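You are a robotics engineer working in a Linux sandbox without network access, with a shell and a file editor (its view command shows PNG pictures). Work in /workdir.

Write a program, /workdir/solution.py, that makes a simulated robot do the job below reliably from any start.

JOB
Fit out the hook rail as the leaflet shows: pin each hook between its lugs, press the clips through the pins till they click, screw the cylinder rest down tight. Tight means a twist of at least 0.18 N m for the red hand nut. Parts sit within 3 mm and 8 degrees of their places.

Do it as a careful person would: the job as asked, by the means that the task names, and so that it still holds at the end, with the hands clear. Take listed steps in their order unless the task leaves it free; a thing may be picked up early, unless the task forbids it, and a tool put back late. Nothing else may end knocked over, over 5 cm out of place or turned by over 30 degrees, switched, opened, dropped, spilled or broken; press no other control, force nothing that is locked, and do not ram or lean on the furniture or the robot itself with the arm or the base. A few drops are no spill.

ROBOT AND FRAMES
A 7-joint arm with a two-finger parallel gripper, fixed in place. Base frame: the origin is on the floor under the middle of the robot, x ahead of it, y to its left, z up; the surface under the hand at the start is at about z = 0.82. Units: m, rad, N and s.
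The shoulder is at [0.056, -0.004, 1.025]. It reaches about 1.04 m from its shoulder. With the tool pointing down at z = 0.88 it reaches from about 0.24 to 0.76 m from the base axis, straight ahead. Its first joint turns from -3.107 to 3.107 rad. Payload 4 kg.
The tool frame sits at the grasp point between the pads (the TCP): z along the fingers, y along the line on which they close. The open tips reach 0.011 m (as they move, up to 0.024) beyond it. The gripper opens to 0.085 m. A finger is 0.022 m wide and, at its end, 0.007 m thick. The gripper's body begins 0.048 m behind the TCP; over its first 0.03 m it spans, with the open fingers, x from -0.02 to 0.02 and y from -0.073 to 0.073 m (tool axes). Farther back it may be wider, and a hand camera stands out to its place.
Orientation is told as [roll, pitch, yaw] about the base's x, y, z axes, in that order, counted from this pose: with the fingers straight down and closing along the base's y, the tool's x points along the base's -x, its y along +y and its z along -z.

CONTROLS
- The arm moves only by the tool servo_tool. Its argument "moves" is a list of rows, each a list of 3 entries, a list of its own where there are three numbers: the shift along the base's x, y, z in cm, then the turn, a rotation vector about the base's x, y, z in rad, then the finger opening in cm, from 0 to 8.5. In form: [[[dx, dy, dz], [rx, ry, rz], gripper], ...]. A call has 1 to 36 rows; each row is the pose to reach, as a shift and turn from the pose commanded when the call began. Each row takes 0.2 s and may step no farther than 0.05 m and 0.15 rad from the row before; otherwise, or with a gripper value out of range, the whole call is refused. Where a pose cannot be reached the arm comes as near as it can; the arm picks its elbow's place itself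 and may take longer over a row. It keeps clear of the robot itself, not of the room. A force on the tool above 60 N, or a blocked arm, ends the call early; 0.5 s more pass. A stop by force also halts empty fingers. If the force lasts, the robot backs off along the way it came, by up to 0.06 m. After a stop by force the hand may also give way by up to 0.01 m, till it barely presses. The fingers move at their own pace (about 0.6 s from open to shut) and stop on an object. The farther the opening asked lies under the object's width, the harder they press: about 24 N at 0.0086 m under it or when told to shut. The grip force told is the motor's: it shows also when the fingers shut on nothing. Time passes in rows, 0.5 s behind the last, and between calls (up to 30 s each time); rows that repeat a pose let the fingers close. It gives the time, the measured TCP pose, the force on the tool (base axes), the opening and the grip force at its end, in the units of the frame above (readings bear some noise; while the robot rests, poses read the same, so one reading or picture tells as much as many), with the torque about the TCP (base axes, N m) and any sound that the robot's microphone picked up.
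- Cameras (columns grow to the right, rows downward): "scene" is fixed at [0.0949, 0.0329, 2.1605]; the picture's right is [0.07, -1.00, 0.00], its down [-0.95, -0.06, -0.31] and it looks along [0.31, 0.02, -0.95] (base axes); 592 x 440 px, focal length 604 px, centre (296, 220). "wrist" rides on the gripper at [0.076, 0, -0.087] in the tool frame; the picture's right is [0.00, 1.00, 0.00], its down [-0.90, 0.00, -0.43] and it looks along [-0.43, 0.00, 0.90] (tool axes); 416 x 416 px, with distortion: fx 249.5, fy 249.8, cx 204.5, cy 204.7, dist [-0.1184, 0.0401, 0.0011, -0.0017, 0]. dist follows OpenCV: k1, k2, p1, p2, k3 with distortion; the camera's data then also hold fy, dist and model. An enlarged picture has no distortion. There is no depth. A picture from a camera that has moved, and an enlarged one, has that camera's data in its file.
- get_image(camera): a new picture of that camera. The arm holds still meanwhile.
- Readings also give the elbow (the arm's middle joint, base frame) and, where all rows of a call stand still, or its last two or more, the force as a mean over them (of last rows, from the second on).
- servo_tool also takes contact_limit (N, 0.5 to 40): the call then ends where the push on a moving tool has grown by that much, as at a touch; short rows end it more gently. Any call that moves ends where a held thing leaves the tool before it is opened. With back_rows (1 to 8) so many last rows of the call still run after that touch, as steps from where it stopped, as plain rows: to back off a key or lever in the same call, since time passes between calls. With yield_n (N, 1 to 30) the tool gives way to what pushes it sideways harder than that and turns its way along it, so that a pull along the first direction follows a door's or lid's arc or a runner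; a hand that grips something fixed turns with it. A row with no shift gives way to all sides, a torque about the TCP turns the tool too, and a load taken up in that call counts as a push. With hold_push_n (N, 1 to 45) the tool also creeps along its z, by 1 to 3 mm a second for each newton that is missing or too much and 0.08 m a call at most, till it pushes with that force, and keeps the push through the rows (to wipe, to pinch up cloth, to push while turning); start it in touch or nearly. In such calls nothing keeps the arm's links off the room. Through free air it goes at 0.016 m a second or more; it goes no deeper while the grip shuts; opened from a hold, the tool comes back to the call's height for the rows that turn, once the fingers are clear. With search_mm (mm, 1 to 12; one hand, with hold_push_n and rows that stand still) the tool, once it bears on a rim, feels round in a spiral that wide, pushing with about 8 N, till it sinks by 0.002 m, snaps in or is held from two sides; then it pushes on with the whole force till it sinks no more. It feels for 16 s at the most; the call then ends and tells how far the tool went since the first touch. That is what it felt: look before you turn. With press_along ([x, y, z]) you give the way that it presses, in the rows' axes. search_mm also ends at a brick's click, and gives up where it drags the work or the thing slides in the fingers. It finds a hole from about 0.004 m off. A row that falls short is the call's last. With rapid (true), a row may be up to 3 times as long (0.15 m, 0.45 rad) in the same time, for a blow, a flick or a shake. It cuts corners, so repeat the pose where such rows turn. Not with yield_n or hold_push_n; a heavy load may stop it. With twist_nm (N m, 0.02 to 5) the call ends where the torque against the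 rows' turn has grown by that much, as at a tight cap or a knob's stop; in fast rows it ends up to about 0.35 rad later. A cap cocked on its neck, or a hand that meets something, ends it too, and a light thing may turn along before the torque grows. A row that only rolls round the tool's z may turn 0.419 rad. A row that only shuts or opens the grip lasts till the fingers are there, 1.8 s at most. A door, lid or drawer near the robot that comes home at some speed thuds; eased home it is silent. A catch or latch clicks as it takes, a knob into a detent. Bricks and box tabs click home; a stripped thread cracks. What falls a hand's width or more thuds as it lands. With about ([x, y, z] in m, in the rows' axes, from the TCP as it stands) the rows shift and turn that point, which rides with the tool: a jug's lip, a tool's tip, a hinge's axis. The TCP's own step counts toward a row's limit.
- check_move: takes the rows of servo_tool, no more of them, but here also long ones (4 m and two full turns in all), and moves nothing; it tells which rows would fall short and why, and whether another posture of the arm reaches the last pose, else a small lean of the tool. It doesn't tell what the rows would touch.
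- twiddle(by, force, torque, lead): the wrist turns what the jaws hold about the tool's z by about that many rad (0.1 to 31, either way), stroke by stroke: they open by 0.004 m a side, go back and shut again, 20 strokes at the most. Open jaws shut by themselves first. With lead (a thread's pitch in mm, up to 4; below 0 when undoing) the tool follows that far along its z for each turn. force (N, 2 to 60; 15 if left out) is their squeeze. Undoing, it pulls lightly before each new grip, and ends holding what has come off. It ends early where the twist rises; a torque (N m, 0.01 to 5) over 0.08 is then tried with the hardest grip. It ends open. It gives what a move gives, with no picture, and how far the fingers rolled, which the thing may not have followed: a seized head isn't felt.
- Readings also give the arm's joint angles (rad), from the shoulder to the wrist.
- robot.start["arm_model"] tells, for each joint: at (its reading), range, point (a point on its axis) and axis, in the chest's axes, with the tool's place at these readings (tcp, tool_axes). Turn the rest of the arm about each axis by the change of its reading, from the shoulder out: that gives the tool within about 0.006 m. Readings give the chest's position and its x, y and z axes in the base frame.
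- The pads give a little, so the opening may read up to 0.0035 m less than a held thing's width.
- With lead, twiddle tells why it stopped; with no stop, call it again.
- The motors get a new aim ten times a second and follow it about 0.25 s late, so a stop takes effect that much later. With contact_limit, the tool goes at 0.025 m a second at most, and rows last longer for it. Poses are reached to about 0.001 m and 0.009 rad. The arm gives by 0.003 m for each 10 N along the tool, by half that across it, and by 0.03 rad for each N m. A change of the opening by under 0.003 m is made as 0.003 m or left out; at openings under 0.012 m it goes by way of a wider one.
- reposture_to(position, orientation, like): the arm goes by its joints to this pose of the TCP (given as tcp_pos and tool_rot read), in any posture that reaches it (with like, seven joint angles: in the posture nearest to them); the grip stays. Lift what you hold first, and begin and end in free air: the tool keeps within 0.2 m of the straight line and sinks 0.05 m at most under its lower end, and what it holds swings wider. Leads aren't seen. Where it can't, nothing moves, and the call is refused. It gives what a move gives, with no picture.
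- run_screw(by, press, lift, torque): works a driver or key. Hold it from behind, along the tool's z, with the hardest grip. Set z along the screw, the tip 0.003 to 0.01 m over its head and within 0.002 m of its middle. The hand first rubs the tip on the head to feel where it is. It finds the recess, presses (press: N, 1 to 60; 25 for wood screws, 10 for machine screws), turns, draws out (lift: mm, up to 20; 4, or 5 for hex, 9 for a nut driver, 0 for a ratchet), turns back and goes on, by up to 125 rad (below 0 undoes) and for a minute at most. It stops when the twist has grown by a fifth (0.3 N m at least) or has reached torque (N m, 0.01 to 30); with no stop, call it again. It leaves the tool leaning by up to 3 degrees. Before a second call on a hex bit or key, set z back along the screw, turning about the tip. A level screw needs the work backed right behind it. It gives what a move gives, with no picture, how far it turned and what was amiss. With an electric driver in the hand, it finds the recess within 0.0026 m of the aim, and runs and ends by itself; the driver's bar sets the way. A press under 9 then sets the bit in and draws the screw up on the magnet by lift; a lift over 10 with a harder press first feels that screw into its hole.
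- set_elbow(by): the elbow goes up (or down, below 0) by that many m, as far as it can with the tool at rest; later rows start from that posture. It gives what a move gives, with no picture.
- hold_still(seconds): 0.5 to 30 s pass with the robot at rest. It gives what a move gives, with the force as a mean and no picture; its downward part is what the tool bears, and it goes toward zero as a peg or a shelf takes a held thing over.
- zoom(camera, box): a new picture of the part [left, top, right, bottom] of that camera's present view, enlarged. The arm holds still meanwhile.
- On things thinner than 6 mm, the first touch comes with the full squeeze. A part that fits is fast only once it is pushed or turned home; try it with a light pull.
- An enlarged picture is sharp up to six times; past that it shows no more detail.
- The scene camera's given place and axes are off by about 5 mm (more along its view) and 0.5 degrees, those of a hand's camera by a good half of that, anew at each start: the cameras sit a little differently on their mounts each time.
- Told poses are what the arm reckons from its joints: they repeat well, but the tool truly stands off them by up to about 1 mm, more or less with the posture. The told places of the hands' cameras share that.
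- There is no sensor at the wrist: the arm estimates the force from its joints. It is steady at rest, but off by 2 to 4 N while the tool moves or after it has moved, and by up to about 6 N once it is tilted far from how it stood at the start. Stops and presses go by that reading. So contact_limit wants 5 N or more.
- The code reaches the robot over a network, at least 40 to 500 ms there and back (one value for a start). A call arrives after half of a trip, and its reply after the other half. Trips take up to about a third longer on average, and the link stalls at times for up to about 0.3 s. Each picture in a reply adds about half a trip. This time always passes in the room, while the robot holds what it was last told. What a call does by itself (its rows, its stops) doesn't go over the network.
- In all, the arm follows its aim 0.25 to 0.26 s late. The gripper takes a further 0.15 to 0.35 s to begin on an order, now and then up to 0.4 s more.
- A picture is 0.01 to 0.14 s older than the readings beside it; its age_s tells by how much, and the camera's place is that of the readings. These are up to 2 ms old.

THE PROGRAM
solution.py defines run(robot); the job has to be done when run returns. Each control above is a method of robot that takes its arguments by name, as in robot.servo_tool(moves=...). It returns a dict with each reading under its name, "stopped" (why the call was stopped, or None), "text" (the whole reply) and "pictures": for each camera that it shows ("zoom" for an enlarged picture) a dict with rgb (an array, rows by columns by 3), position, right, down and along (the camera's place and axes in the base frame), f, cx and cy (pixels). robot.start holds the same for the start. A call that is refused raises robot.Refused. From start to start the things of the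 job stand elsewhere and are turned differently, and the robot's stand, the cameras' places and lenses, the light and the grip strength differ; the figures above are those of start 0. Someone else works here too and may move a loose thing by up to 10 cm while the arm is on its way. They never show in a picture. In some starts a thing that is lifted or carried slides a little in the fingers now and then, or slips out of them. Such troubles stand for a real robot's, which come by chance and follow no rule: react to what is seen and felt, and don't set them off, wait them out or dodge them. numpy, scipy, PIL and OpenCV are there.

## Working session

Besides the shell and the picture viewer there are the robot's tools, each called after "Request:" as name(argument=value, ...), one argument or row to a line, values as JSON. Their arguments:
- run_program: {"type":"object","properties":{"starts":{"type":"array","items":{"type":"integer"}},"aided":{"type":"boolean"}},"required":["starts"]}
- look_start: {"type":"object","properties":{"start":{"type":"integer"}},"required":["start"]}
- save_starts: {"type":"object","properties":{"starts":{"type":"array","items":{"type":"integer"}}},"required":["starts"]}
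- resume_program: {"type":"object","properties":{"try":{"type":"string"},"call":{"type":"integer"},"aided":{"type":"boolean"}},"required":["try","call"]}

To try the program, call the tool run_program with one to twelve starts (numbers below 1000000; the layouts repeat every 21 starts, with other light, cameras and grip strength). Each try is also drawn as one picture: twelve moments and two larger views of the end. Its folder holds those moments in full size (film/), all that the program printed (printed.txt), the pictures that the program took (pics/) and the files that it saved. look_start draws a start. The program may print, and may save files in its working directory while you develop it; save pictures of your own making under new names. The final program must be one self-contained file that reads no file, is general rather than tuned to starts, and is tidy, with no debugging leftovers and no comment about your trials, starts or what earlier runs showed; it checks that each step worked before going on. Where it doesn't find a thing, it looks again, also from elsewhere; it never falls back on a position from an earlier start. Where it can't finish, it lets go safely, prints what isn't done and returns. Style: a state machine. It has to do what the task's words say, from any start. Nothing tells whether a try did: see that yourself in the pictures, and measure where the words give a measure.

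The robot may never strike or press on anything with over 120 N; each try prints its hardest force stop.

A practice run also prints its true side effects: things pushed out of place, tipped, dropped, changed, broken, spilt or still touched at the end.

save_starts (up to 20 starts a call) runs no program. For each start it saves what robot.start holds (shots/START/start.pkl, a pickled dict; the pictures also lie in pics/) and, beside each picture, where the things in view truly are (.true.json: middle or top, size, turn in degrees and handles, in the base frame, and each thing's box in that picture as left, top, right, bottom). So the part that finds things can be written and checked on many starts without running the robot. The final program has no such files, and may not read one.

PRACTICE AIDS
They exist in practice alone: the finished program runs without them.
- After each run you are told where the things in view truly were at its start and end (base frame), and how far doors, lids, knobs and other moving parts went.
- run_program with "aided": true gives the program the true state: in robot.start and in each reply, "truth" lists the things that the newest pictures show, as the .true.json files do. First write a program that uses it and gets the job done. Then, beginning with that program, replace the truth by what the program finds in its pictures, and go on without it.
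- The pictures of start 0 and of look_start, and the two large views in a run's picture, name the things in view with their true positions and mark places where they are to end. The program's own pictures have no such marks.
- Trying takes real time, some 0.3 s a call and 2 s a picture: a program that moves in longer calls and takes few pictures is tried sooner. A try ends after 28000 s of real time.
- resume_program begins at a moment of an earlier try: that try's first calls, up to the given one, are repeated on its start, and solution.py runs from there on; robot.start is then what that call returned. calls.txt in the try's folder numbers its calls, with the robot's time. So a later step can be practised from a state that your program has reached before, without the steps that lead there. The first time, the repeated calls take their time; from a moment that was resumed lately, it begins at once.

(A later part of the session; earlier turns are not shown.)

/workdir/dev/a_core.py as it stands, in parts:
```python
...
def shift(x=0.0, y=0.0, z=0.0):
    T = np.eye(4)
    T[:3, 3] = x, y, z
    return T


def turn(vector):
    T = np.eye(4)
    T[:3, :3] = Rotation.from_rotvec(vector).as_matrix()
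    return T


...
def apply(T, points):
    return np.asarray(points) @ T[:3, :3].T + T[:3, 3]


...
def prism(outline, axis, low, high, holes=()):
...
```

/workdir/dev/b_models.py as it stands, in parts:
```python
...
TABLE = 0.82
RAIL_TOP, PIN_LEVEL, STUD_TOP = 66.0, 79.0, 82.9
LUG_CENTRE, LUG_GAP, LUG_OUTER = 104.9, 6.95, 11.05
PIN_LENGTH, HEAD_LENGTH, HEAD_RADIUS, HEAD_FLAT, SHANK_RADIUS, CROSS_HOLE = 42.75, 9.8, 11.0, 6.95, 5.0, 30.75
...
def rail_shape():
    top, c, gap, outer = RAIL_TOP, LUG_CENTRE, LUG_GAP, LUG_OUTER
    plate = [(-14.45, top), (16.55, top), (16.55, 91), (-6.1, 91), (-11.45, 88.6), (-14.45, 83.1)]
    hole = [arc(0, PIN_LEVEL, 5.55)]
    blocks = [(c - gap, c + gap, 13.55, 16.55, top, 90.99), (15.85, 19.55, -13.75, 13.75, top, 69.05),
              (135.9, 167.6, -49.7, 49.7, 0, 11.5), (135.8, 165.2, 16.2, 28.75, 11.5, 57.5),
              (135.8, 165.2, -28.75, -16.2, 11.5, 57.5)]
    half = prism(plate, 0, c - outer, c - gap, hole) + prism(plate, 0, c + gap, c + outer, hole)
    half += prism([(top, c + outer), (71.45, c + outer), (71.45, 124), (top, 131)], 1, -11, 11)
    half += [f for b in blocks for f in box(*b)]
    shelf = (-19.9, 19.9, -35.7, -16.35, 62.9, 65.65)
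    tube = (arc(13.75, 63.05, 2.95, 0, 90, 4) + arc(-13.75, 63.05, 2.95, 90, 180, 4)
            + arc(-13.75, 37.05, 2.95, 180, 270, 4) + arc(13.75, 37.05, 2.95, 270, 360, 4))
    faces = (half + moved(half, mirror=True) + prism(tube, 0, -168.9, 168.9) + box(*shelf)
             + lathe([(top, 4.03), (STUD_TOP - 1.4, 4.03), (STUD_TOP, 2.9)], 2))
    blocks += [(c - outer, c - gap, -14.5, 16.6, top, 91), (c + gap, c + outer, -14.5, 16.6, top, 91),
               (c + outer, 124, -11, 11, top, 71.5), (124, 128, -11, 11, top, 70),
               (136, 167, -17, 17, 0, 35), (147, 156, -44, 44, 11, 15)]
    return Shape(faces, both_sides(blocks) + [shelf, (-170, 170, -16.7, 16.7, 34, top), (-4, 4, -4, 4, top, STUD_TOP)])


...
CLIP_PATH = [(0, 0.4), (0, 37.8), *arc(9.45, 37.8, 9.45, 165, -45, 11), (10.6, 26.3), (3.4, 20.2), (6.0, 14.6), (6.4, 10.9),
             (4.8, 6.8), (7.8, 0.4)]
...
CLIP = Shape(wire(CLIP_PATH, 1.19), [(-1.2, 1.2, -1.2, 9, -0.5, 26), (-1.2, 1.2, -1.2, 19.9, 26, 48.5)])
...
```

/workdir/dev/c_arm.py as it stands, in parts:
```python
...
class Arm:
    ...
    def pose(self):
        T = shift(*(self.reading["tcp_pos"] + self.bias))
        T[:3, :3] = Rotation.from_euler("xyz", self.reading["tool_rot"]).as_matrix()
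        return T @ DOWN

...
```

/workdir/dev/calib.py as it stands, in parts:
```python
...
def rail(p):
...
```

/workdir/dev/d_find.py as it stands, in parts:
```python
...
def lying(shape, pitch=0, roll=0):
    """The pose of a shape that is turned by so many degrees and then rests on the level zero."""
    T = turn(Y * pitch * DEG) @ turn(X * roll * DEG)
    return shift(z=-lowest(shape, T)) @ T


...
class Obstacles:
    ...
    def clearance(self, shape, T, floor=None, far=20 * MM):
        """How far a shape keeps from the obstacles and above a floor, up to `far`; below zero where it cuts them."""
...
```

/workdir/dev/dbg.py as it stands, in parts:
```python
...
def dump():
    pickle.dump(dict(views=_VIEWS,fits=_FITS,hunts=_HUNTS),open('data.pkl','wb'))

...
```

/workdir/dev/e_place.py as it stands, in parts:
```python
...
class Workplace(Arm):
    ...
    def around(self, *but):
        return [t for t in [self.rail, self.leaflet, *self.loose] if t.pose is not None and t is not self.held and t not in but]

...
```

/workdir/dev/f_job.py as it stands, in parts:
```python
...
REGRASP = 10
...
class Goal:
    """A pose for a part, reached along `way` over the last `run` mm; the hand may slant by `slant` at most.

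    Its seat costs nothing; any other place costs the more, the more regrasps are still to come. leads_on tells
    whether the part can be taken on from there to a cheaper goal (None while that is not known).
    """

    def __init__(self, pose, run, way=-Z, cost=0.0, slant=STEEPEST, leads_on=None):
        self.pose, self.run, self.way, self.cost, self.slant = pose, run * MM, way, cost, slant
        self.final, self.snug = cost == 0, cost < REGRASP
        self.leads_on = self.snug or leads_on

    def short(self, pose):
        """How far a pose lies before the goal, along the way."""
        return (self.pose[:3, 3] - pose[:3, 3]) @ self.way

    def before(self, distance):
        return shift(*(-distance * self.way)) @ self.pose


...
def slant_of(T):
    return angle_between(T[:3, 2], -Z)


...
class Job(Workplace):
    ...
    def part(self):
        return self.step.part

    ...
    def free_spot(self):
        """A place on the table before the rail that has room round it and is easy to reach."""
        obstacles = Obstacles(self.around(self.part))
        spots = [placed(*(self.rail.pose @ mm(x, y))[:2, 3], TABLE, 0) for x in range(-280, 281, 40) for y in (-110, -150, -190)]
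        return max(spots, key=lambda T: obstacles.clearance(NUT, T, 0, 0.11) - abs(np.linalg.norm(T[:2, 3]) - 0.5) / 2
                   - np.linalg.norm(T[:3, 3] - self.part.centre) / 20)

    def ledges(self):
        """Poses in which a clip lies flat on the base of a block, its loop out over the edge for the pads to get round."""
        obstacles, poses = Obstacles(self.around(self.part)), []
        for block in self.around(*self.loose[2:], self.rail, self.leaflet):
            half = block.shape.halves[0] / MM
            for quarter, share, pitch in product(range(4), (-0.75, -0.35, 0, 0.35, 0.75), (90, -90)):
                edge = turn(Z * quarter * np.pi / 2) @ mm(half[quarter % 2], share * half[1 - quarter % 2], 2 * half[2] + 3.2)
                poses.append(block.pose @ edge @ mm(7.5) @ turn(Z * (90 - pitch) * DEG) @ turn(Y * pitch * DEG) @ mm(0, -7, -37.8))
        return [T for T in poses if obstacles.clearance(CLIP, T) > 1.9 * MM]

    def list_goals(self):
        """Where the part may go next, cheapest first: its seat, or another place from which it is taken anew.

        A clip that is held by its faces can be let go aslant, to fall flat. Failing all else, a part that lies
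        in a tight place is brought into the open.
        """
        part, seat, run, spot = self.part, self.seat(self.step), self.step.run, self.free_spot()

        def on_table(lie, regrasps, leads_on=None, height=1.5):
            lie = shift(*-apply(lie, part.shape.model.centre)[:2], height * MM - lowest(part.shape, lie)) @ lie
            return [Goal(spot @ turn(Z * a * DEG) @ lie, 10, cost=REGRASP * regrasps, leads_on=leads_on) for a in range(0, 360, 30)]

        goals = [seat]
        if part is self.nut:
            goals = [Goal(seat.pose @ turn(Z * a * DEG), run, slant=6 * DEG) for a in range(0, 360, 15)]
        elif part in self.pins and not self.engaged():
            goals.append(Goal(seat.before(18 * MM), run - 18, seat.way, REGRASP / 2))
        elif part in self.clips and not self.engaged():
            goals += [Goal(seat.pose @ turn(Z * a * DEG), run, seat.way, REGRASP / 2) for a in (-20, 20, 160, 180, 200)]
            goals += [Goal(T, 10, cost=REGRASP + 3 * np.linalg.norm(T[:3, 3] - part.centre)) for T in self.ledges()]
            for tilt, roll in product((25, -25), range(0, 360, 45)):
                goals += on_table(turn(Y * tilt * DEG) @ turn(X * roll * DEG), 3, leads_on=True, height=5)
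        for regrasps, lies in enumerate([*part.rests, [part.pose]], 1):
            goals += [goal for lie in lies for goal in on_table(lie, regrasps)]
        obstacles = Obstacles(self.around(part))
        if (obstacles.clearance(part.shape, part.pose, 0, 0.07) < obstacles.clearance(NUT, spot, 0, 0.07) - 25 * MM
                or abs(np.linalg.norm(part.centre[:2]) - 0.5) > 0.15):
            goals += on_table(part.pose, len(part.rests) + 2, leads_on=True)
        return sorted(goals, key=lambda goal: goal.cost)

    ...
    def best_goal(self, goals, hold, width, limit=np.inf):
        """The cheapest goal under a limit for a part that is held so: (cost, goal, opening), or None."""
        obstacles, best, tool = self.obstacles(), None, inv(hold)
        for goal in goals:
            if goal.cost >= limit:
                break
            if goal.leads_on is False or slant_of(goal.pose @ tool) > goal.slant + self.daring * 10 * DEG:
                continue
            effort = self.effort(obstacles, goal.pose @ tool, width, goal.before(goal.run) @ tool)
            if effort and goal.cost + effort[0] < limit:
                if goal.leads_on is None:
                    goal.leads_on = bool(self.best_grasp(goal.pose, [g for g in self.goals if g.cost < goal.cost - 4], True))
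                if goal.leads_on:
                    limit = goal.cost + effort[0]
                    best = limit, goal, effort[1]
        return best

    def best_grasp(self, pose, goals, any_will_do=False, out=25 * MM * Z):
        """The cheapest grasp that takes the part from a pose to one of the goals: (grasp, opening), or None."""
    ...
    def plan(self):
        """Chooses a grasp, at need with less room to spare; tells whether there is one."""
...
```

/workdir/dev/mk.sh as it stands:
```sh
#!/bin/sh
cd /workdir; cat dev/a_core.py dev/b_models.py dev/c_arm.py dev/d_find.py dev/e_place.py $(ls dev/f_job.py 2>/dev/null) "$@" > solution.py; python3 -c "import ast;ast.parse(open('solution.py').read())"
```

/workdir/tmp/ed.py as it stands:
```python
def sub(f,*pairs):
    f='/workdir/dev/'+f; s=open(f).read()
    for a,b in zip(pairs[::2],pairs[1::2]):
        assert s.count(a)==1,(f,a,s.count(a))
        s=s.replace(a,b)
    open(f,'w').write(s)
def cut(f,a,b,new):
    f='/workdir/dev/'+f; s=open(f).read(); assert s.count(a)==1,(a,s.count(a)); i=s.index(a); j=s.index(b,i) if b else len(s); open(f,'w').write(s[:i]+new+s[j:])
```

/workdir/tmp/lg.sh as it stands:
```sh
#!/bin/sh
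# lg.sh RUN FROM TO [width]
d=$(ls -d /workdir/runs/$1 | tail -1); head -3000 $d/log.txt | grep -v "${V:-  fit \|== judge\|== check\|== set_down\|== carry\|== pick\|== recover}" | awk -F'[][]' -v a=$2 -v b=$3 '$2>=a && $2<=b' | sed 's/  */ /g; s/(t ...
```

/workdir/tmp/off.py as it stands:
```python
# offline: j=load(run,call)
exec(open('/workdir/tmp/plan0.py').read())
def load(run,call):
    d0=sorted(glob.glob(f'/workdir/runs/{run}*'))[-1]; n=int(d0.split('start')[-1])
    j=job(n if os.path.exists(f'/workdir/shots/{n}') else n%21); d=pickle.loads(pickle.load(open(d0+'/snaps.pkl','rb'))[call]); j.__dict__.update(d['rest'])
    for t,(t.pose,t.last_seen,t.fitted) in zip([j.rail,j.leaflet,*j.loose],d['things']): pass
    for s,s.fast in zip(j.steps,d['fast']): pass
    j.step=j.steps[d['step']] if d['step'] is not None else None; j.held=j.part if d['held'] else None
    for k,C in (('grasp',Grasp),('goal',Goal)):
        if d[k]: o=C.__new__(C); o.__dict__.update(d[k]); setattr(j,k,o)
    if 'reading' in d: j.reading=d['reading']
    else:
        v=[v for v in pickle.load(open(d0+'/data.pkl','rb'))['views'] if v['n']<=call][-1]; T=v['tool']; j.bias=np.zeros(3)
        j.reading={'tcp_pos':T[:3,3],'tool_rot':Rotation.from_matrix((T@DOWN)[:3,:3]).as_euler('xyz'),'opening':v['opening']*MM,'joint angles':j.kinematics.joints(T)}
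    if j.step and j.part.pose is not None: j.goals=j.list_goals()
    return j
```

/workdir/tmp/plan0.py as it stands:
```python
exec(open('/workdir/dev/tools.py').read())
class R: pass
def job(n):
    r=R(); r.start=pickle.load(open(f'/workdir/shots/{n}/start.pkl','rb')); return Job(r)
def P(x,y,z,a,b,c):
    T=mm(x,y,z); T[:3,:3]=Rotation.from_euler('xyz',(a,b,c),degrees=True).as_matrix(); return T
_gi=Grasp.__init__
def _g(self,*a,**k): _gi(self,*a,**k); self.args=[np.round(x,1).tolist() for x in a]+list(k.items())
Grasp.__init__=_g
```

```bash
cd /workdir; cat > tmp/e.py <<'E'
exec(open('/workdir/tmp/ed.py').read())
cut('f_job.py','    def ledges(self):','    def list_goals(self):','''    def ledges(self):
        """Poses in which a clip lies flat on the rail, its loop out over the front edge for the pads to get round."""
        spots = [(x, SHELF_FRONT, yaw) for x, yaw in ((0, 30), (0, -30), (8, 0), (-8, 0))] + [(x, -14, 0) for x in (-60, -45, 45, 60)]
        return [self.rail.pose @ mm(x, y + 4, RAIL_TOP + 2.7) @ turn(Z * (yaw - 90) * DEG) @ turn(Y * 90 * DEG) @ turn(Z * face)
                @ mm(0, -7, -26) for (x, y, yaw), face in product(spots, (0, np.pi))]

''')
sub('b_models.py','''RAIL_TOP, PIN_LEVEL, STUD_TOP = 66.0, 79.0, 82.9
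''','''RAIL_TOP, PIN_LEVEL, STUD_TOP, SHELF_FRONT = 66.0, 79.0, 82.9, -35.7
''','shelf = (-19.9, 19.9, -35.7,','shelf = (-19.9, 19.9, SHELF_FRONT,')
E
python3 tmp/e.py; cat > tmp/t4.py <<'E'
exec(open('/workdir/tmp/off.py').read())
seen={}
for d in sorted(glob.glob('/workdir/runs/0[234]*'))[::-1]:
    if not os.path.exists(d+'/snaps.pkl'): continue
    n=int(d.split('start')[-1])
    for c,b in sorted(pickle.load(open(d+'/snaps.pkl','rb')).items()):
        s=pickle.loads(b)
        if s['step'] in (2,5) and s['state']=='judge' and (n%21,s['step']) not in seen and 'reading' in s: seen[n%21,s['step']]=(os.path.basename(d),c)
pickle.dump(seen,open('/workdir/tmp/clipcases.pkl','wb')); print(seen)
p=np.array([(0,y,z) for y,z in CLIP_PATH]); L=np.linalg.norm(np.diff(p,axis=0),axis=1); print('COM',((p[1:]+p[:-1])/2*L[:,None]).sum(0)/L.sum())
rng=np.random.default_rng(0)
for key in sorted(seen)[:8]:
    j=load(*seen[key]); j.daring=0.; p=j.part; goals=[g for g in j.goals if g.snug]; out=[]
    for T in j.ledges():
        r=[]
        for dy in (0,2):
            b=j.best_grasp(shift(*(j.rail.pose[:3,1]*dy*MM-1.5*MM*Z))@T,goals)
            r.append('-' if not b else str(round(slant_of(T@b[0].tool)/DEG)))
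        out.append('/'.join(r))
    print(key,' '.join(out),flush=True)
E
time python3 tmp/t4.py
```

```text
{(9, 2): ('040_start9', 151), (9, 5): ('040_start9', 299), (7, 2): ('040_start7', 274), (7, 5): ('040_start7', 388), (13, 2): ('040_start13', 163), (13, 5): ('040_start13', 294), (11, 2): ('040_start11', 130), (11, 5): ('040_start11', 507), (10, 2): ('040_start10', 125), (10, 5): ('040_start10', 282), (8, 2): ('039_start8', 208), (8, 5): ('039_start8', 332), (6, 2): ('039_start6', 196), (6, 5): ('039_start6', 304), (3, 2): ('039_start3', 231), (3, 5): ('039_start3', 362), (2, 2): ('039_start2', 193), (2, 5): ('039_start2', 311), (0, 2): ('037_start0', 94), (5, 2): ('031_start5', 159), (5, 5): ('031_start5', 407), (1, 2): ('031_start1', 134), (1, 5): ('031_start1', 493), (4, 2): ('027_start4', 193), (4, 5): ('027_start4', 314), (0, 5): ('026_start0', 249)}
COM [ 0.    6.19 25.87]
(0, 2) -/- -/- -/- -/- -/- -/- -/- -/- -/- -/- -/- -/- -/- -/- -/- -/-
(0, 5) -/- -/- -/- -/- -/- -/- -/- -/- -/- -/- -/- -/- -/- -/- -/- -/-
(1, 2) -/- -/- -/- -/- -/- -/- -/- -/- -/- -/- -/- -/- -/- -/- -/- -/-
(1, 5) -/- -/- -/- -/- -/- -/- -/- -/- -/- -/- -/- -/- -/- -/- -/- -/-
(2, 2) -/- -/- -/- -/- -/- -/- -/- -/- -/- -/- -/- -/- -/- -/- -/- -/-
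(2, 5) -/- -/- -/- -/- -/- -/- -/- -/- -/- -/- -/- -/- -/- -/- -/- -/-
(3, 2) -/- -/- -/- -/- 30/- 30/30 30/- 30/30 45/- 45/- 45/- 45/- -/- -/- -/- -/-
(3, 5) -/- -/- -/- -/- 30/- -/- 30/- -/- 45/- 45/- 45/- 45/- -/- -/- -/- -/-
real	0m29.027s
user	0m29.073s
sys	0m0.080s
```

```bash
cd /workdir; cat > tmp/t4.py <<'E'
exec(open('/workdir/tmp/off.py').read())
seen=pickle.load(open('/workdir/tmp/clipcases.pkl','rb'))
def pose(j,x,y,yaw,z,face): return j.rail.pose @ mm(x, y, RAIL_TOP + 1.2) @ turn(Z * (yaw - 90) * DEG) @ turn(Y * 90 * DEG) @ turn(Z * face) @ mm(0, -6.5, -z)
spots=[(s*19.9,-35.7,s*a,36) for s in (-1,1) for a in (35,45,55,65)]+[(s*168.9,0,s*90,30) for s in (-1,1)]
for key in sorted(seen):
    if key[0] in (5,6,7,11,2): continue
    j=load(*seen[key]); j.daring=0.; p=j.part; goals=[g for g in j.goals if g.snug]; out=[]
    for sp in spots:
        r=[]
        for face in (0,np.pi):
            T=pose(j,*sp,face); s=''
            for dz in (0,2):
                b=j.best_grasp(T@mm(z=-dz),goals)
                s+='--' if not b else str(round(slant_of(T@b[0].tool)/DEG)).rjust(2)
            r.append(s)
        out.append('/'.join(r))
    print(key,'  '.join(out),flush=True)
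E
time python3 tmp/t4.py
```

```text
Traceback (most recent call last):
  File "/workdir/tmp/t4.py", line 13, in <module>
    b=j.best_grasp(T@mm(z=-dz),goals)
  File "f_job", line 298, in best_grasp
  File "f_job", line 26, in fits
  File "f_job", line 26, in <genexpr>
  File "b_models", line 163, in hand_shape
  File "a_core", line 129, in box
  File "a_core", line 120, in prism
  File "a_core", line 102, in skin
TypeError: 'int' object is not callable

real	0m1.234s
user	0m1.378s
sys	0m0.048s
```

```bash
cd /workdir; sed -i 's/def pose(j/def lpose(j/; s/T=pose(j/T=lpose(j/' tmp/t4.py; sed -n 98,104p dev/a_core.py; sed -i 's/for sp in spots/for sp_ in spots/; s/\*sp,face/*sp_,face/' tmp/t4.py; grep -n "^def " dev/a_core.py | cut -c1-40 | tr '\n' ' '
```

```text
def skin(rings, caps=True):
    """Faces between successive closed rings of points; each ring runs counter-clockwise about the way onward."""
    rings = np.asarray(rings, float)
    n = rings.shape[1]
    faces = [face([a[i], a[(i + 1) % n], b[(i + 1) % n], b[i]])
             for a, b in zip(rings, rings[1:]) for i in range(n)]
    return faces + ([face(rings[0][::-1]), face(rings[-1])] if caps else [])
28:def shift(x=0.0, y=0.0, z=0.0): 34:def turn(vector): 40:def mm(x=0.0, y=0.0, z=0.0): 44:def placed(x, y, z, yaw): 48:def inv(T): 52:def apply(T, points): 56:def rotvec(T): 60:def nudge(d): 65:def offset(A, B): 71:def heading(T): 75:def unit(v): 79:def spread(x, y, z, roll, pitch, yaw) 86:def face(loop, normal=None): 93:def arc(cx, cy, r, start=0.0, stop=36 98:def skin(rings, caps=True): 107:def lift(outline, axis, level): 113:def prism(outline, axis, low, high,  124:def rectangle(x0, x1, y0, y1): 128:def box(x0, x1, y0, y1, z0, z1): 132:def lathe(profile, axis, centre=(0,  136:def wire(path, radius, n=10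): 145:def moved(faces, x=0.0, y=0.0, z=0.0 237:def sample(image, pixels): 243:def contrast(slope): 249:def strength_of(step): 299:def covariance(sigma, frame=np.eye(4 
```

```bash
cd /workdir; sed -i 's/for face in/for fc in/; s/\*sp_,face/*sp_,fc/' tmp/t4.py; time python3 tmp/t4.py
```

```text
(0, 2) 4545/6060  4545/60--  4545/----  45--/----  4545/3045  45--/6060  ----/6060  ----/45--  ----/----  4560/6060
(0, 5) 60--/----  ----/----  ----/----  ----/----  ----/----  ----/----  ----/----  ----/----  ----/----  4560/4560
(1, 2) ----/----  ----/----  ----/----  ----/----  30--/3030  45--/4545  ----/4545  ----/45--  ----/----  4560/4560
(1, 5) ----/----  ----/----  ----/----  ----/----  ----/----  ----/----  ----/----  ----/----  ----/----  4560/4560
(3, 2) ----/----  ----/----  ----/----  ----/----  30--/3030  45--/4545  ----/4545  ----/45--  ----/----  4560/4560
(3, 5) ----/----  ----/----  ----/----  ----/----  ----/----  ----/----  ----/----  ----/----  ----/----  4560/6060
(4, 2) ----/----  ----/----  ----/----  ----/----  4545/4545  45--/4545  ----/4545  ----/45--  30--/30--  ----/----
(4, 5) ----/----  ----/----  ----/----  ----/----  ----/6060  ----/----  ----/----  ----/----  30--/----  ----/----
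(8, 2) 60--/----  ----/----  ----/----  ----/----  30--/3030  45--/3045  ----/4545  ----/45--  ----/----  4560/4560
(8, 5) ----/----  ----/----  ----/----  ----/----  ----/----  ----/----  ----/----  ----/----  ----/----  4560/6060
(9, 2) ----/----  ----/----  ----/----  ----/----  4545/3030  45--/4545  ----/4545  ----/45--  30--/30--  4560/4560
(9, 5) ----/----  ----/----  ----/----  ----/----  ----/----  ----/----  ----/----  ----/----  30--/----  4560/4560
(10, 2) ----/----  ----/----  ----/----  ----/----  30--/3030  45--/4545  ----/4545  ----/45--  30--/30--  4560/4560
(10, 5) 60--/----  ----/----  ----/----  ----/----  ----/----  ----/----  ----/----  ----/----  30--/----  4560/4560
(13, 2) 60--/----  ----/----  ----/----  ----/----  4545/4545  45--/4545  ----/4545  ----/45--  30--/30--  45--/45--
(13, 5) 60--/----  ----/----  ----/----  ----/----  ----/----  ----/----  ----/----  ----/----  ----/----  45--/45--
real	1m29.490s
user	1m29.576s
sys	0m0.084s
```

```bash
cd /workdir; tmp/lg.sh 040_start9 335 560 150 | head -70
```

```text
[343] seat miss [391.91 203.35 820.62 93.23 -89.53 4.59] fitted False
[343] grasp [[0, 6, 24], 48.2, 6.0, 0, 90, 90, ('depth', -0.8)] gap 60 slant 0 1.1 s
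[350] {'cl': 5} stop: row 10: touch {} F [-2.8 0. 0.7] w 53.2
[351] {} F [-5.28 -1.84 13.9 ] w 53.9
[352] {} F [-4.22 -1.12 15.54] w 47.9
[353] {} F [-0.48 -0.66 6.55] w 47.9
[355] hold change [ 0.08 -1.21 0.3 -0.3 0.01 0.52] w 47.9 grip 16.5 q 0.69
[355] goal cost 11.475710450698736
[361] hold change [-0.05 0.24 0.24 0.1 -0.57 -0.19] w 47.9 grip 16.5 q 0.7
[361] goal cost 11.475710450698736
[367] part vs goal [-2.14 -0.23 -0.65 -0.16 -0.23 0.41]
[374] seat miss [151.82 610.74 828.22 59.13 -89.57 -2.94] fitted False
[374] grasp [[0.0, 9.4, 37.8], 21.3, 7.0, 0, 0, 60, -7.5, 3.5] gap 28 slant 30 3.0 s
[383] hold change [ 0.34 -0.71 -0.18 -0.19 -1.91 -1.03] w 21.3 grip 42.9 q 0.69
[383] goal cost 30
[388] hold change [-0.2 0.15 0.21 -0.36 -0.38 0.03] w 21.3 grip 42.5 q 0.66
[388] goal cost 30
[395] part vs goal [-1.53 -0.03 -3.86 -0.05 -0.04 -0.21]
[400] == find right clip t 824
[414] discern right clip [406, 411, 414] [ 49. 495. 843.] q [0.76, 0.76, 0.76, 0.76] [ 56.87 485.87 820.48 -73.08 -89.31 74.3 ] 4.1 s
[422] seat miss [ 56.79 485.62 820.15 -139.89 -89.71 140.84] fitted False
[422] grasp [[0, 6, 24], 48.2, 6.0, 180, -90, -90, ('depth', -0.8)] gap 60 slant 0 0.1 s
[425] !! TROUBLE the right clip is no longer where it was
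[425] == find right clip t 889
[430] changes 430 vs 26 [(174, [162, 278]), (35, [202, 257]), (21, [118, 288])]
[444] discern right clip [433, 437, 444] [ 51. 540. 830.] q [0.79, 0.78, 0.78, 0.78] [115.01 550.19 820.38 58.36 -89.43 -32.03] 3.7 s
[452] seat miss [ 114.97 550.53 820.73 -136.84 -89.66 163.28] fitted False
[452] grasp [[0, 6, 24], 48.2, 6.0, 0, 90, 90, ('depth', -0.8)] gap 60 slant 0 3.1 s
[459] {'cl': 5} stop: row 12: touch {} F [-0.55 -1.99 6.7 ] w 53.2
[460] {} F [-0.68 -3.47 10.76] w 53.9
[461] {} F [-0.05 -2.15 11.88] w 47.9
[462] {} F [-0.21 -0.63 5.72] w 47.6
[464] hold change [-0.88 -0.96 0.02 0.5 -0.46 0.58] w 47.6 grip 21.4 q 0.73
[464] goal cost 40
[468] hold change [-0.12 -0.07 0.27 0.1 0.25 0.25] w 47.6 grip 20.2 q 0.72
[468] goal cost 40
[471] {'cl': 5} stop: row 11: touch {} F [-2. -0.9 1.9] w 47.6
[471] part vs goal [-2.53 0.16 0.52 -0.03 0.13 -0.07]
[478] seat miss [ 74.98 497.47 820.67 29.52 -89.73 -2.42] fitted False
[478] grasp [[0, 6, 24], 48.2, 6.0, 180, -90, -90, ('depth', -0.8)] gap 60 slant 0 0.1 s
[485] {} F [-1.02 -4.86 15.73] w 51.4
[486] {} F [-1.61 -4.25 16.51] w 47.6
[487] {} F [-1.5 -0.2 5.75] w 47.6
[488] {'cl': 15} stop: row 8: the held thing left the tool {} F [-1.9 -0.2 0.2] w 43.0
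[488] !! TROUBLE the arm stopped (stopped in row 8: the held thing left the tool)
[489] == find right clip t 1024
[493] changes 493 vs 26 [(176, [114, 326]), (31, [158, 316]), (21, [69, 327])]
[504] discern right clip [496, 501, 504] [ 42. 507. 830.] q [0.75, 0.75, 0.75, 0.75] [ 66.41 506.65 820.69 -83.49 -88.82 99.08] 3.5 s
[514] seat miss [ 66.3 506.86 820.5 72.14 -89.69 -56.55] fitted False
[514] grasp [[0, 6, 24], 48.2, 6.0, 180, -90, -90, ('depth', -0.8)] gap 60 slant 0 0.1 s
[521] {} F [-0.27 -3.85 14.58] w 53.9
[522] {} F [ 0.28 -3.42 16.16] w 47.9
[523] {} F [ 0.09 -0.09 5.88] w 47.9
[524] {'cl': 15} stop: row 4: the held thing left the tool {} F [-2.1 -0.3 -0.3] w 52.2
[524] !! TROUBLE the arm stopped (stopped in row 4: the held thing left the tool)
[525] hold change [-3.3 -2.26 13.66 -6.87 -5.87 -4.62] w 52.2 grip 0.0 q 0.69
[525] goal cost 10.451002637136998
[529] !! TROUBLE the right clip was not made out in the fingers
[530] == find right clip t 1120
[534] changes 534 vs 26 [(178, [111, 328]), (35, [155, 319]), (21, [67, 337])]
[544] discern right clip [537, 541, 544] [ 79. 509. 830.] q [0.75, 0.75, 0.74, 0.74] [ 63.81 505.44 820.46 -64.63 -89.58 80.13] 3.5 s
[552] seat miss [ 63.7 505.57 820.46 -87.17 -87.35 102.8 ] fitted False
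[552] grasp [[0, 6, 24], 48.2, 6.0, 180, -90, -90, ('depth', -0.8)] gap 60 slant 3 0.1 s
[559] {'cl': 5} stop: row 10: touch {} F [-1.6 -1.3 2.7] w 53.2
[560] {} F [-2.14 -4.49 12.74] w 53.9
```

```bash
cd /workdir; cat > tmp/e.py <<'E'
exec(open('/workdir/tmp/ed.py').read())
cut('f_job.py','    def ledges(self):','    def list_goals(self):','''    def ledges(self):
        """Goals at which a clip lies flat on the rail or on a block's base, its loop out in the air for the pads to get round.

        A brink is a frame on an edge or just inside a corner, with its x pointing outward.
        """
        def corner(x, y, z, way):
            return mm(x, y, z) @ turn(Z * way * DEG) @ mm(-6)

        brinks = [(self.rail, turn(Z * way * DEG) @ mm(RAIL_END, 0, RAIL_TOP)) for way in (0, 180)]
        brinks += [(self.rail, corner(side * SHELF_SIDE, SHELF_FRONT, RAIL_TOP, side * a - 90)) for side in (-1, 1) for a in (35, 45, 55)]
        for block, quarter in product(self.around(*self.loose[2:], self.rail, self.leaflet), range(4)):
            x, y, z = block.shape.halves[0][[quarter % 2, 1 - quarter % 2, 2]] / MM
            spots = [corner(x, y, 2 * z, 45), *(mm(x, share * y, 2 * z) for share in (-0.7, -0.35, 0, 0.35, 0.7))]
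            brinks += [(block, turn(Z * quarter * np.pi / 2) @ spot) for spot in spots]
        obstacles, goals = Obstacles(self.around(self.part)), []
        for (thing, brink), way in product(brinks, (0, np.pi)):
            T = thing.pose @ brink @ mm(z=3.2) @ turn(Y * np.pi / 2) @ turn(Z * way) @ mm(0, -6.5, -30)
            if obstacles.clearance(CLIP, T) > 1.9 * MM:
                goals.append(Goal(T, 10, cost=REGRASP + 3 * np.linalg.norm(T[:3, 3] - self.part.centre)))
                goals[-1].landing = mm(z=-2) @ T @ mm(z=-2)
        return goals

''')
sub('f_job.py','''            goals += [Goal(T, 10, cost=REGRASP + 3 * np.linalg.norm(T[:3, 3] - part.centre)) for T in self.ledges()]
''','''            goals += self.ledges()
''','''    whether the part can be taken on from there to a cheaper goal (None while that is not known).
''','''    whether the part can be taken on to a cheaper goal from its landing, the worst place where it may come to lie
    (None while that is not known).
''','''        self.leads_on = self.snug or leads_on
''','''        self.leads_on, self.landing = self.snug or leads_on, pose
''','''                    goal.leads_on = bool(self.best_grasp(goal.pose, [g for g in self.goals if g.cost < goal.cost - 4], True))
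''','''                    goal.leads_on = bool(self.best_grasp(goal.landing, [g for g in self.goals if g.cost < goal.cost - 4], True))
''')
sub('b_models.py','''RAIL_TOP, PIN_LEVEL, STUD_TOP, SHELF_FRONT = 66.0, 79.0, 82.9, -35.7
''','''RAIL_TOP, PIN_LEVEL, STUD_TOP = 66.0, 79.0, 82.9
RAIL_END, SHELF_SIDE, SHELF_FRONT = 168.9, 19.9, -35.7
''','shelf = (-19.9, 19.9, SHELF_FRONT,','shelf = (-SHELF_SIDE, SHELF_SIDE, SHELF_FRONT,','prism(tube, 0, -168.9, 168.9)','prism(tube, 0, -RAIL_END, RAIL_END)','(-170, 170, -16.7, 16.7, 34, top)','(-RAIL_END, RAIL_END, -16.7, 16.7, 34, top)')
E
python3 tmp/e.py; cat > tmp/t5.py <<'E'
exec(open('/workdir/tmp/off.py').read())
seen=pickle.load(open('/workdir/tmp/clipcases.pkl','rb')); rng=np.random.default_rng(int(sys.argv[1]))
for key in sorted(seen)[int(sys.argv[1])%2::2]:
    j=load(*seen[key]); p=j.part; sp0=j.free_spot()
    for fc in (90,-90):
        p.pose=sp0@turn(Z*rng.uniform(0,7))@lying(CLIP,fc)@mm(0,-7,-24); out=[]; t=time.time()
        for k in range(5):
            if not j.plan(): out.append('X'); break
            g=j.best_goal(j.goals,inv(j.grasp.tool),j.grasp.width)[1]
            out.append(f"{j.grasp.width}@{slant_of(p.pose@j.grasp.tool)/DEG:.0f}>{g.cost:.0f}@{slant_of(g.pose@j.grasp.tool)/DEG:.0f}{'!' if j.daring else ''}"+(str((apply(inv(j.rail.pose),g.pose[:3,3])*1000).round().astype(int)) if 9<g.cost<15 else ''))
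            if g.snug or g.cost>15: break
            p.pose=mm(*rng.normal(size=2)*1.2,-2)@g.pose@turn(X*rng.normal()*3*DEG)
        print(key,' | '.join(out),round(time.time()-t),'s',flush=True)
E
(python3 tmp/t5.py 0 > tmp/o0.txt 2>&1 &); time python3 tmp/t5.py 1 >tmp/o1.txt 2>&1; sleep 15; cat tmp/o0.txt tmp/o1.txt
```

```text
(0, 2) 48.2@0>11@0[-293  -65   11] | 21.3@45>0@45 1 s
(0, 2) 48.2@0>11@0[-282  -72   11] | 21.3@60>0@30 1 s
(1, 2) 48.2@0>10@0[-305 -160   11] | 21.3@45>5@45 1 s
(1, 2) 48.2@0>10@0[-292 -161   11] | 21.3@45>0@45 0 s
(2, 2) 48.2@0>11@0[139  -7  69] | 21.3@45>5@45 1 s
(2, 2) 48.2@0>11@0[-277 -125   10] | 21.3@45>0@45 1 s
(3, 2) 48.2@0>11@0[139  -7  69] | 21.3@60>5@30 1 s
(3, 2) 48.2@0>11@0[139   6  69] | 21.3@45>0@45 1 s
(4, 2) 48.2@0>11@0[ 295 -148    9] | 21.3@45>5@45 2 s
(4, 2) 48.2@0>12@0[ 301 -137    9] | 21.3@45>0@45 1 s
(5, 2) 48.2@0>11@0[-275 -139   10] | 21.3@45>5@45 1 s
(5, 2) 48.2@0>11@0[-263 -142   10] | 21.3@45>0@45 1 s
(6, 2) 48.2@0>11@0[ 129 -105    9] | 21.3@60>5@30 1 s
(6, 2) 48.2@0>11@0[ 134 -117    9] | 21.3@45>0@45 1 s
(7, 2) 48.2@0>11@0[139  -7  69] | 21.3@45>5@45 1 s
(7, 2) 48.2@0>11@0[139   6  69] | 21.3@60>0@30 1 s
(8, 2) 48.2@0>11@0[139  -6  69] | 21.3@45>5@45 1 s
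(8, 2) 48.2@0>11@0[139   6  69] | 21.3@60>0@30 1 s
(9, 2) 48.2@0>11@0[139  -6  69] | 21.3@0>10@0[139  -6  69] | 21.3@45>5@45 1 s
(9, 2) 48.2@0>11@0[139   6  69] | 21.3@45>0@45 1 s
(10, 2) 48.2@0>11@0[-317  -34   10] | 21.3@45>5@45 1 s
(10, 2) 48.2@0>10@0[-305  -39   10] | 21.3@45>0@45 0 s
(11, 2) 48.2@0>11@0[-283   67   10] | 21.3@45>5@45 1 s
(11, 2) 48.2@0>11@0[-270   66   10] | 21.3@45>0@45 1 s
(13, 2) 48.2@0>11@0[139  -7  69] | 21.3@45>5@45 1 s
(13, 2) 48.2@0>11@0[139   7  69] | 21.3@45>0@45 1 s
(0, 5) 48.2@0>11@0[-293  -65   11] | 21.3@60>5@30 1 s
(0, 5) 48.2@0>11@0[-282  -72   11] | 21.3@45>0@45 1 s
(1, 5) 48.2@0>10@0[-305 -160   11] | 21.3@45>5@45 1 s
(1, 5) 48.2@0>10@0[-292 -161   11] | 21.3@45>0@45 1 s
(2, 5) 48.2@0>11@0[-287 -116   10] | 21.3@45>5@45 1 s
(2, 5) 48.2@0>11@0[-277 -125   10] | 21.3@45>0@45 1 s
(3, 5) 48.2@0>10@0[363 -14  11] | 21.3@45>5@45 1 s
(3, 5) 48.2@0>11@0[370  -3  11] | 48.2@0>10@0[370  -3  11] | 21.3@60>0@30 1 s
(4, 5) 48.2@0>11@0[ 295 -148    9] | 21.3@45>5@45 2 s
(4, 5) 48.2@0>12@0[ 301 -137    9] | 21.3@45>0@45 1 s
(5, 5) 48.2@0>11@0[-275 -139   10] | 21.3@45>5@45 1 s
(5, 5) 48.2@0>11@0[-263 -142   10] | 21.3@45>0@45 1 s
(6, 5) 48.2@0>11@0[ 129 -105    9] | 21.3@45>5@45 1 s
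(6, 5) 48.2@0>11@0[ 134 -117    9] | 21.3@60>0@30 1 s
(7, 5) 21.3@0>11@0[139  -7  69] | 21.3@45>5@45 2 s
(7, 5) 21.3@0>11@0[139   6  69] | 21.3@45>0@45 2 s
(8, 5) 48.2@0>11@0[ 386 -107   11] | 21.3@45>5@45 1 s
(8, 5) 48.2@0>11@0[393 -97  11] | 21.3@60>0@30 1 s
(9, 5) 21.3@0>11@0[139  -6  69] | 21.3@45>5@45 2 s
(9, 5) 21.3@0>11@0[139   6  69] | 21.3@45>0@45 2 s
(10, 5) 48.2@0>11@0[-317  -34   10] | 21.3@45>5@45 1 s
(10, 5) 48.2@0>10@0[-305  -39   10] | 21.3@45>0@45 1 s
(11, 5) 48.2@0>11@0[-283   67   10] | 21.3@45>5@45 1 s
(11, 5) 48.2@0>11@0[-270   66   10] | 21.3@45>0@45 0 s
(13, 5) 21.3@0>11@0[139  -7  69] | 21.3@45>5@45 2 s
(13, 5) 21.3@0>11@0[139   7  69] | 21.3@45>0@45 2 s
real	0m38.842s
user	0m38.502s
sys	0m0.060s
```

```bash
cd /workdir; cat tmp/hs.py; python3 - <<'E'
exec(open('/workdir/dev/tools.py').read())
import inspect
E
sed -n 255,349p dev/a_core.py
```

```text
exec(open('/workdir/dev/tools.py').read())
import glob,itertools
for r in sorted(glob.glob('runs/03[1349]_*')+glob.glob('runs/04*')+glob.glob('runs/02[789]*')+glob.glob('runs/030*')):
    try: D=pickle.load(open(r+'/data.pkl','rb'))
    except Exception: continue
    V={v['n']:v for v in D['views']}; out=[]
    for (vs,name),fs in itertools.groupby(D['fits'],key=lambda f:(tuple(f[0]),f[1])):
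        fs=list(fs)
        if len(vs)!=1 or len(fs) not in (16,76) or V[vs[0]]['opening']>50: continue
        b=max(fs[1:],key=lambda f:f[4]); m=globals()[name].model
        d=np.linalg.norm(apply(b[3],m.points)-apply(fs[0][3],m.points),axis=1).mean()*1000
        if (b[4]>fs[0][4]+0.02 and d>2) or fs[0][4]<.55: out.append(f'{vs[0]} {name[:4]} {fs[0][4]:.2f}>{b[4]:.2f} {d:.0f}')
    print(r[5:],' | '.join(out))

    def __init__(self, view, model, T, others=(), gap=4.0):
        self.view = view
        eye = apply(inv(T), view.eye)
        nearest = apply(T, model.centre)
        self.scale = view.pixel(nearest)
        local, along, rim = model.edge_points(eye, gap * self.scale)
        points = apply(T, local)
        pixels = view.project(points)
        tangent = view.project(points + along @ T[:3, :3].T * 0.1 * MM) - pixels
        keep = np.flatnonzero(view.inside(pixels) & (np.linalg.norm(tangent, axis=1) * self.scale > 0.025 * MM))
        for solid, S in [(model, T), *others, *view.occluders]:
            if len(keep):
                keep = keep[~solid.hides(apply(inv(S), view.eye), apply(inv(S), points[keep]))]
        self.local, self.points, self.pixels, self.rim = local[keep], points[keep], pixels[keep], rim[keep]
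        self.tangent = unit(tangent[keep])
        self.normal = self.tangent[:, ::-1] * (1, -1)
        q = (self.points - view.eye) @ view.pose[:3, :3]
        inward = np.c_[self.normal, -(self.normal * q[:, :2]).sum(1) / q[:, 2]] * view.f / q[:, 2:]
        self.gradient = inward @ view.pose[:3, :3].T
        own = self.gradient @ T[:3, :3]
        self.jacobian = np.c_[own, np.cross(self.local, own)]

    def __len__(self):
        return len(self.points)

    def response(self, reach):
        """How much of an edge the picture has at each whole pixel across each point, from -reach to reach."""
        across = np.arange(-reach - 1, reach + 2)[None, :, None] * self.normal[:, None]
        line = sum(sample(self.view.tone, self.pixels[:, None] + across + k * self.tangent[:, None])
                   for k in (-3, -1.5, 0, 1.5, 3)) / 5
        return contrast(line[:, 2:] - line[:, :-2])

    def peaks(self, reach):
        """Strength (0 to 1) and exact place of the edges found across each point."""
        r = self.response(reach + 1)
        left, mid, right = r[:, :-2], r[:, 1:-1], r[:, 2:]
        top = (mid > left) & (mid >= right)
        place = np.arange(-reach, reach + 1) + np.where(top, (right - left) / (4 * mid - 2 * left - 2 * right + 1e-9), 0)
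        if self.view.explained is not None:
            top = top * (1 - 0.75 * sample(self.view.explained, self.pixels[:, None] + place[..., None] * self.normal[:, None]))
        return top * strength_of(mid), place


def covariance(sigma, frame=np.eye(4)):
    """The covariance of a pose whose errors are independent about a frame that rides with it."""
    A = np.kron(np.eye(2), frame[:3, :3])
    A[:3, 3:] = np.cross(frame[:3, 3], frame[:3, :3].T).T
    return (A * sigma ** 2) @ A.T


class Fit:
    """The pose near a guess at which a model's edges best match the pictures.

    quality is the share of its visible edges that the pictures bear out, and count their number.
    """

    def __init__(self, views, model, guess, prior, others=(), starts=100, rounds=3):
        prior = covariance(prior) if prior.ndim == 1 else prior
        self.pose, self.covariance, self.quality, self.count = guess, prior, 0.0, 0
        self.information = np.linalg.inv(prior)
        random = np.random.default_rng(0)
        for k in range(rounds):
            outlines = [Outline(v, model, self.pose, others) for v in views]
            outlines = [o for o in outlines if len(o) > 3]
            if not outlines:
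                self.quality, self.count = 0.0, 0
                return
            root = np.linalg.cholesky(prior) / 3.5 ** k
            steps = random.normal(size=(max(starts >> 2 * k, 1), 6)) @ root.T
            steps[0] = 0
            self.pose = self.pose @ nudge(self.descend(outlines, root, steps, offset(self.pose, guess)))

    def descend(self, outlines, root, steps, mean):
        """Runs many trial steps downhill on the edges found, and returns the best."""
        J = np.vstack([o.jacobian for o in outlines])
        width = np.linalg.norm(J @ root, axis=1)
        reach = int(min(2.5 * np.percentile(width, 90), 110)) + 5
        strength, place = (np.vstack(a) for a in zip(*(o.peaks(reach) for o in outlines)))
        best = np.argsort(-strength, axis=1)[:, :3 + reach // 8]
        strength, place = (np.take_along_axis(a, best, 1).astype(np.float32) for a in (strength, place))
        pairs = (J[:, :, None] * J[:, None]).reshape(-1, 36)
        for share in (0.45, 0.35, 0.25, 0.17, 0.1, 0.05, 0.02, 0, 0):
            blur = np.maximum(width * share, 1.1).astype(np.float32)
            miss = place - (steps @ J.T).astype(np.float32)[..., None]
            weight = strength * np.exp(-0.5 * (miss / blur[:, None]) ** 2)
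            match = weight.max(2)
            miss = (weight ** 2 * miss).sum(2) / ((weight ** 2).sum(2) + 1e-12)
            weight = match / (4 * blur ** 2)
            H = (weight @ pairs).reshape(-1, 6, 6) + self.information
            pull = (weight * miss) @ J + (mean - steps) @ self.information
            steps = steps + np.linalg.solve(H, pull[..., None])[..., 0]
        k = np.argmax(match.sum(1) / 4 - 0.5 * ((steps - mean) @ self.information * (steps - mean)).sum(1))
        self.quality, self.count, self.covariance = float(match[k].mean()), len(J), np.linalg.inv(H[k])
        return steps[k]
```

```bash
cd /workdir; python3 tmp/hs.py | cut -c1-420
```

```text
027_start1 231 PIN 0.58>0.62 6 | 235 PIN 0.57>0.61 2 | 350 REST 0.59>0.84 5
027_start2 125 CLIP 0.53>0.51 3
027_start3 54 CYLI 0.64>0.90 14
027_start4 
027_start8 49 CYLI 0.81>0.84 3 | 99 PIN 0.45>0.58 4 | 230 PIN 0.51>0.62 3 | 324 PIN 0.67>0.72 2
028_start3 
029_start3 
030_start0 49 CYLI 0.69>0.88 17 | 147 CLIP 0.42>0.69 12
030_start10 159 HOSE 0.57>0.88 16
030_start7 43 CYLI 0.70>0.75 4
030_start9 
031_start1 508 CLIP 0.52>0.76 4
031_start2 62 CYLI 0.75>0.78 5 | 256 CLIP 0.74>0.77 14
031_start3 189 CLIP 0.73>0.85 5 | 196 CLIP 0.89>0.96 4 | 222 CLIP 0.66>0.93 23 | 226 CLIP 0.57>0.91 21 | 272 CLIP 0.75>0.89 19 | 318 CLIP 0.85>0.93 7 | 326 CLIP 0.70>0.76 7 | 330 CLIP 0.75>0.95 5 | 332 CLIP 0.87>0.94 4 | 333 CLIP 0.93>0.96 24 | 335 CLIP 0.89>0.92 11 | 381 CLIP 0.69>0.93 21 | 389 CLIP 0.73>0.86 4 | 394 CLIP 0.66>0.88 20 | 396 CLIP 0.84>0.95 8 | 397 CLIP 0.88>0.95 5
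031_start5 
033_start8 
034_start3 
039_start2 
039_start3 
039_start6 
039_start8 103 PIN 0.57>0.62 2 | 159 PIN 0.57>0.61 2
040_start10 234 PIN 0.54>0.54 0
040_start11 140 CLIP 0.67>0.69 2 | 366 PIN 0.51>0.54 2 | 367 PIN 0.50>0.53 2 | 368 PIN 0.51>0.54 2 | 369 PIN 0.50>0.53 2 | 370 PIN 0.51>0.53 2
040_start12 
040_start13 59 CYLI 0.72>0.75 7 | 62 CYLI 0.69>0.79 5 | 564 NUT 0.21>0.82 5
040_start7 63 CYLI 0.68>0.75 12 | 102 CYLI 0.68>0.79 5 | 126 CYLI 0.68>0.71 8 | 130 CYLI 0.61>0.73 17 | 132 CYLI 0.73>0.78 4 | 202 PIN 0.50>0.50 0 | 203 PIN 0.50>0.51 1 | 204 PIN 0.50>0.51 0 | 205 PIN 0.50>0.50 0 | 206 PIN 0.50>0.50 0
040_start9 64 CYLI 0.68>0.83 4 | 163 CLIP 0.53>0.71 2 | 203 HOSE 0.53>0.84 13 | 208 HOSE 0.74>0.85 2 | 529 CLIP 0.10>0.12 2 | 614 CLIP 0.53>0.62 7 | 618 CLIP 0.59>0.69 3 | 856 CLIP 0.52>0.67 1
```

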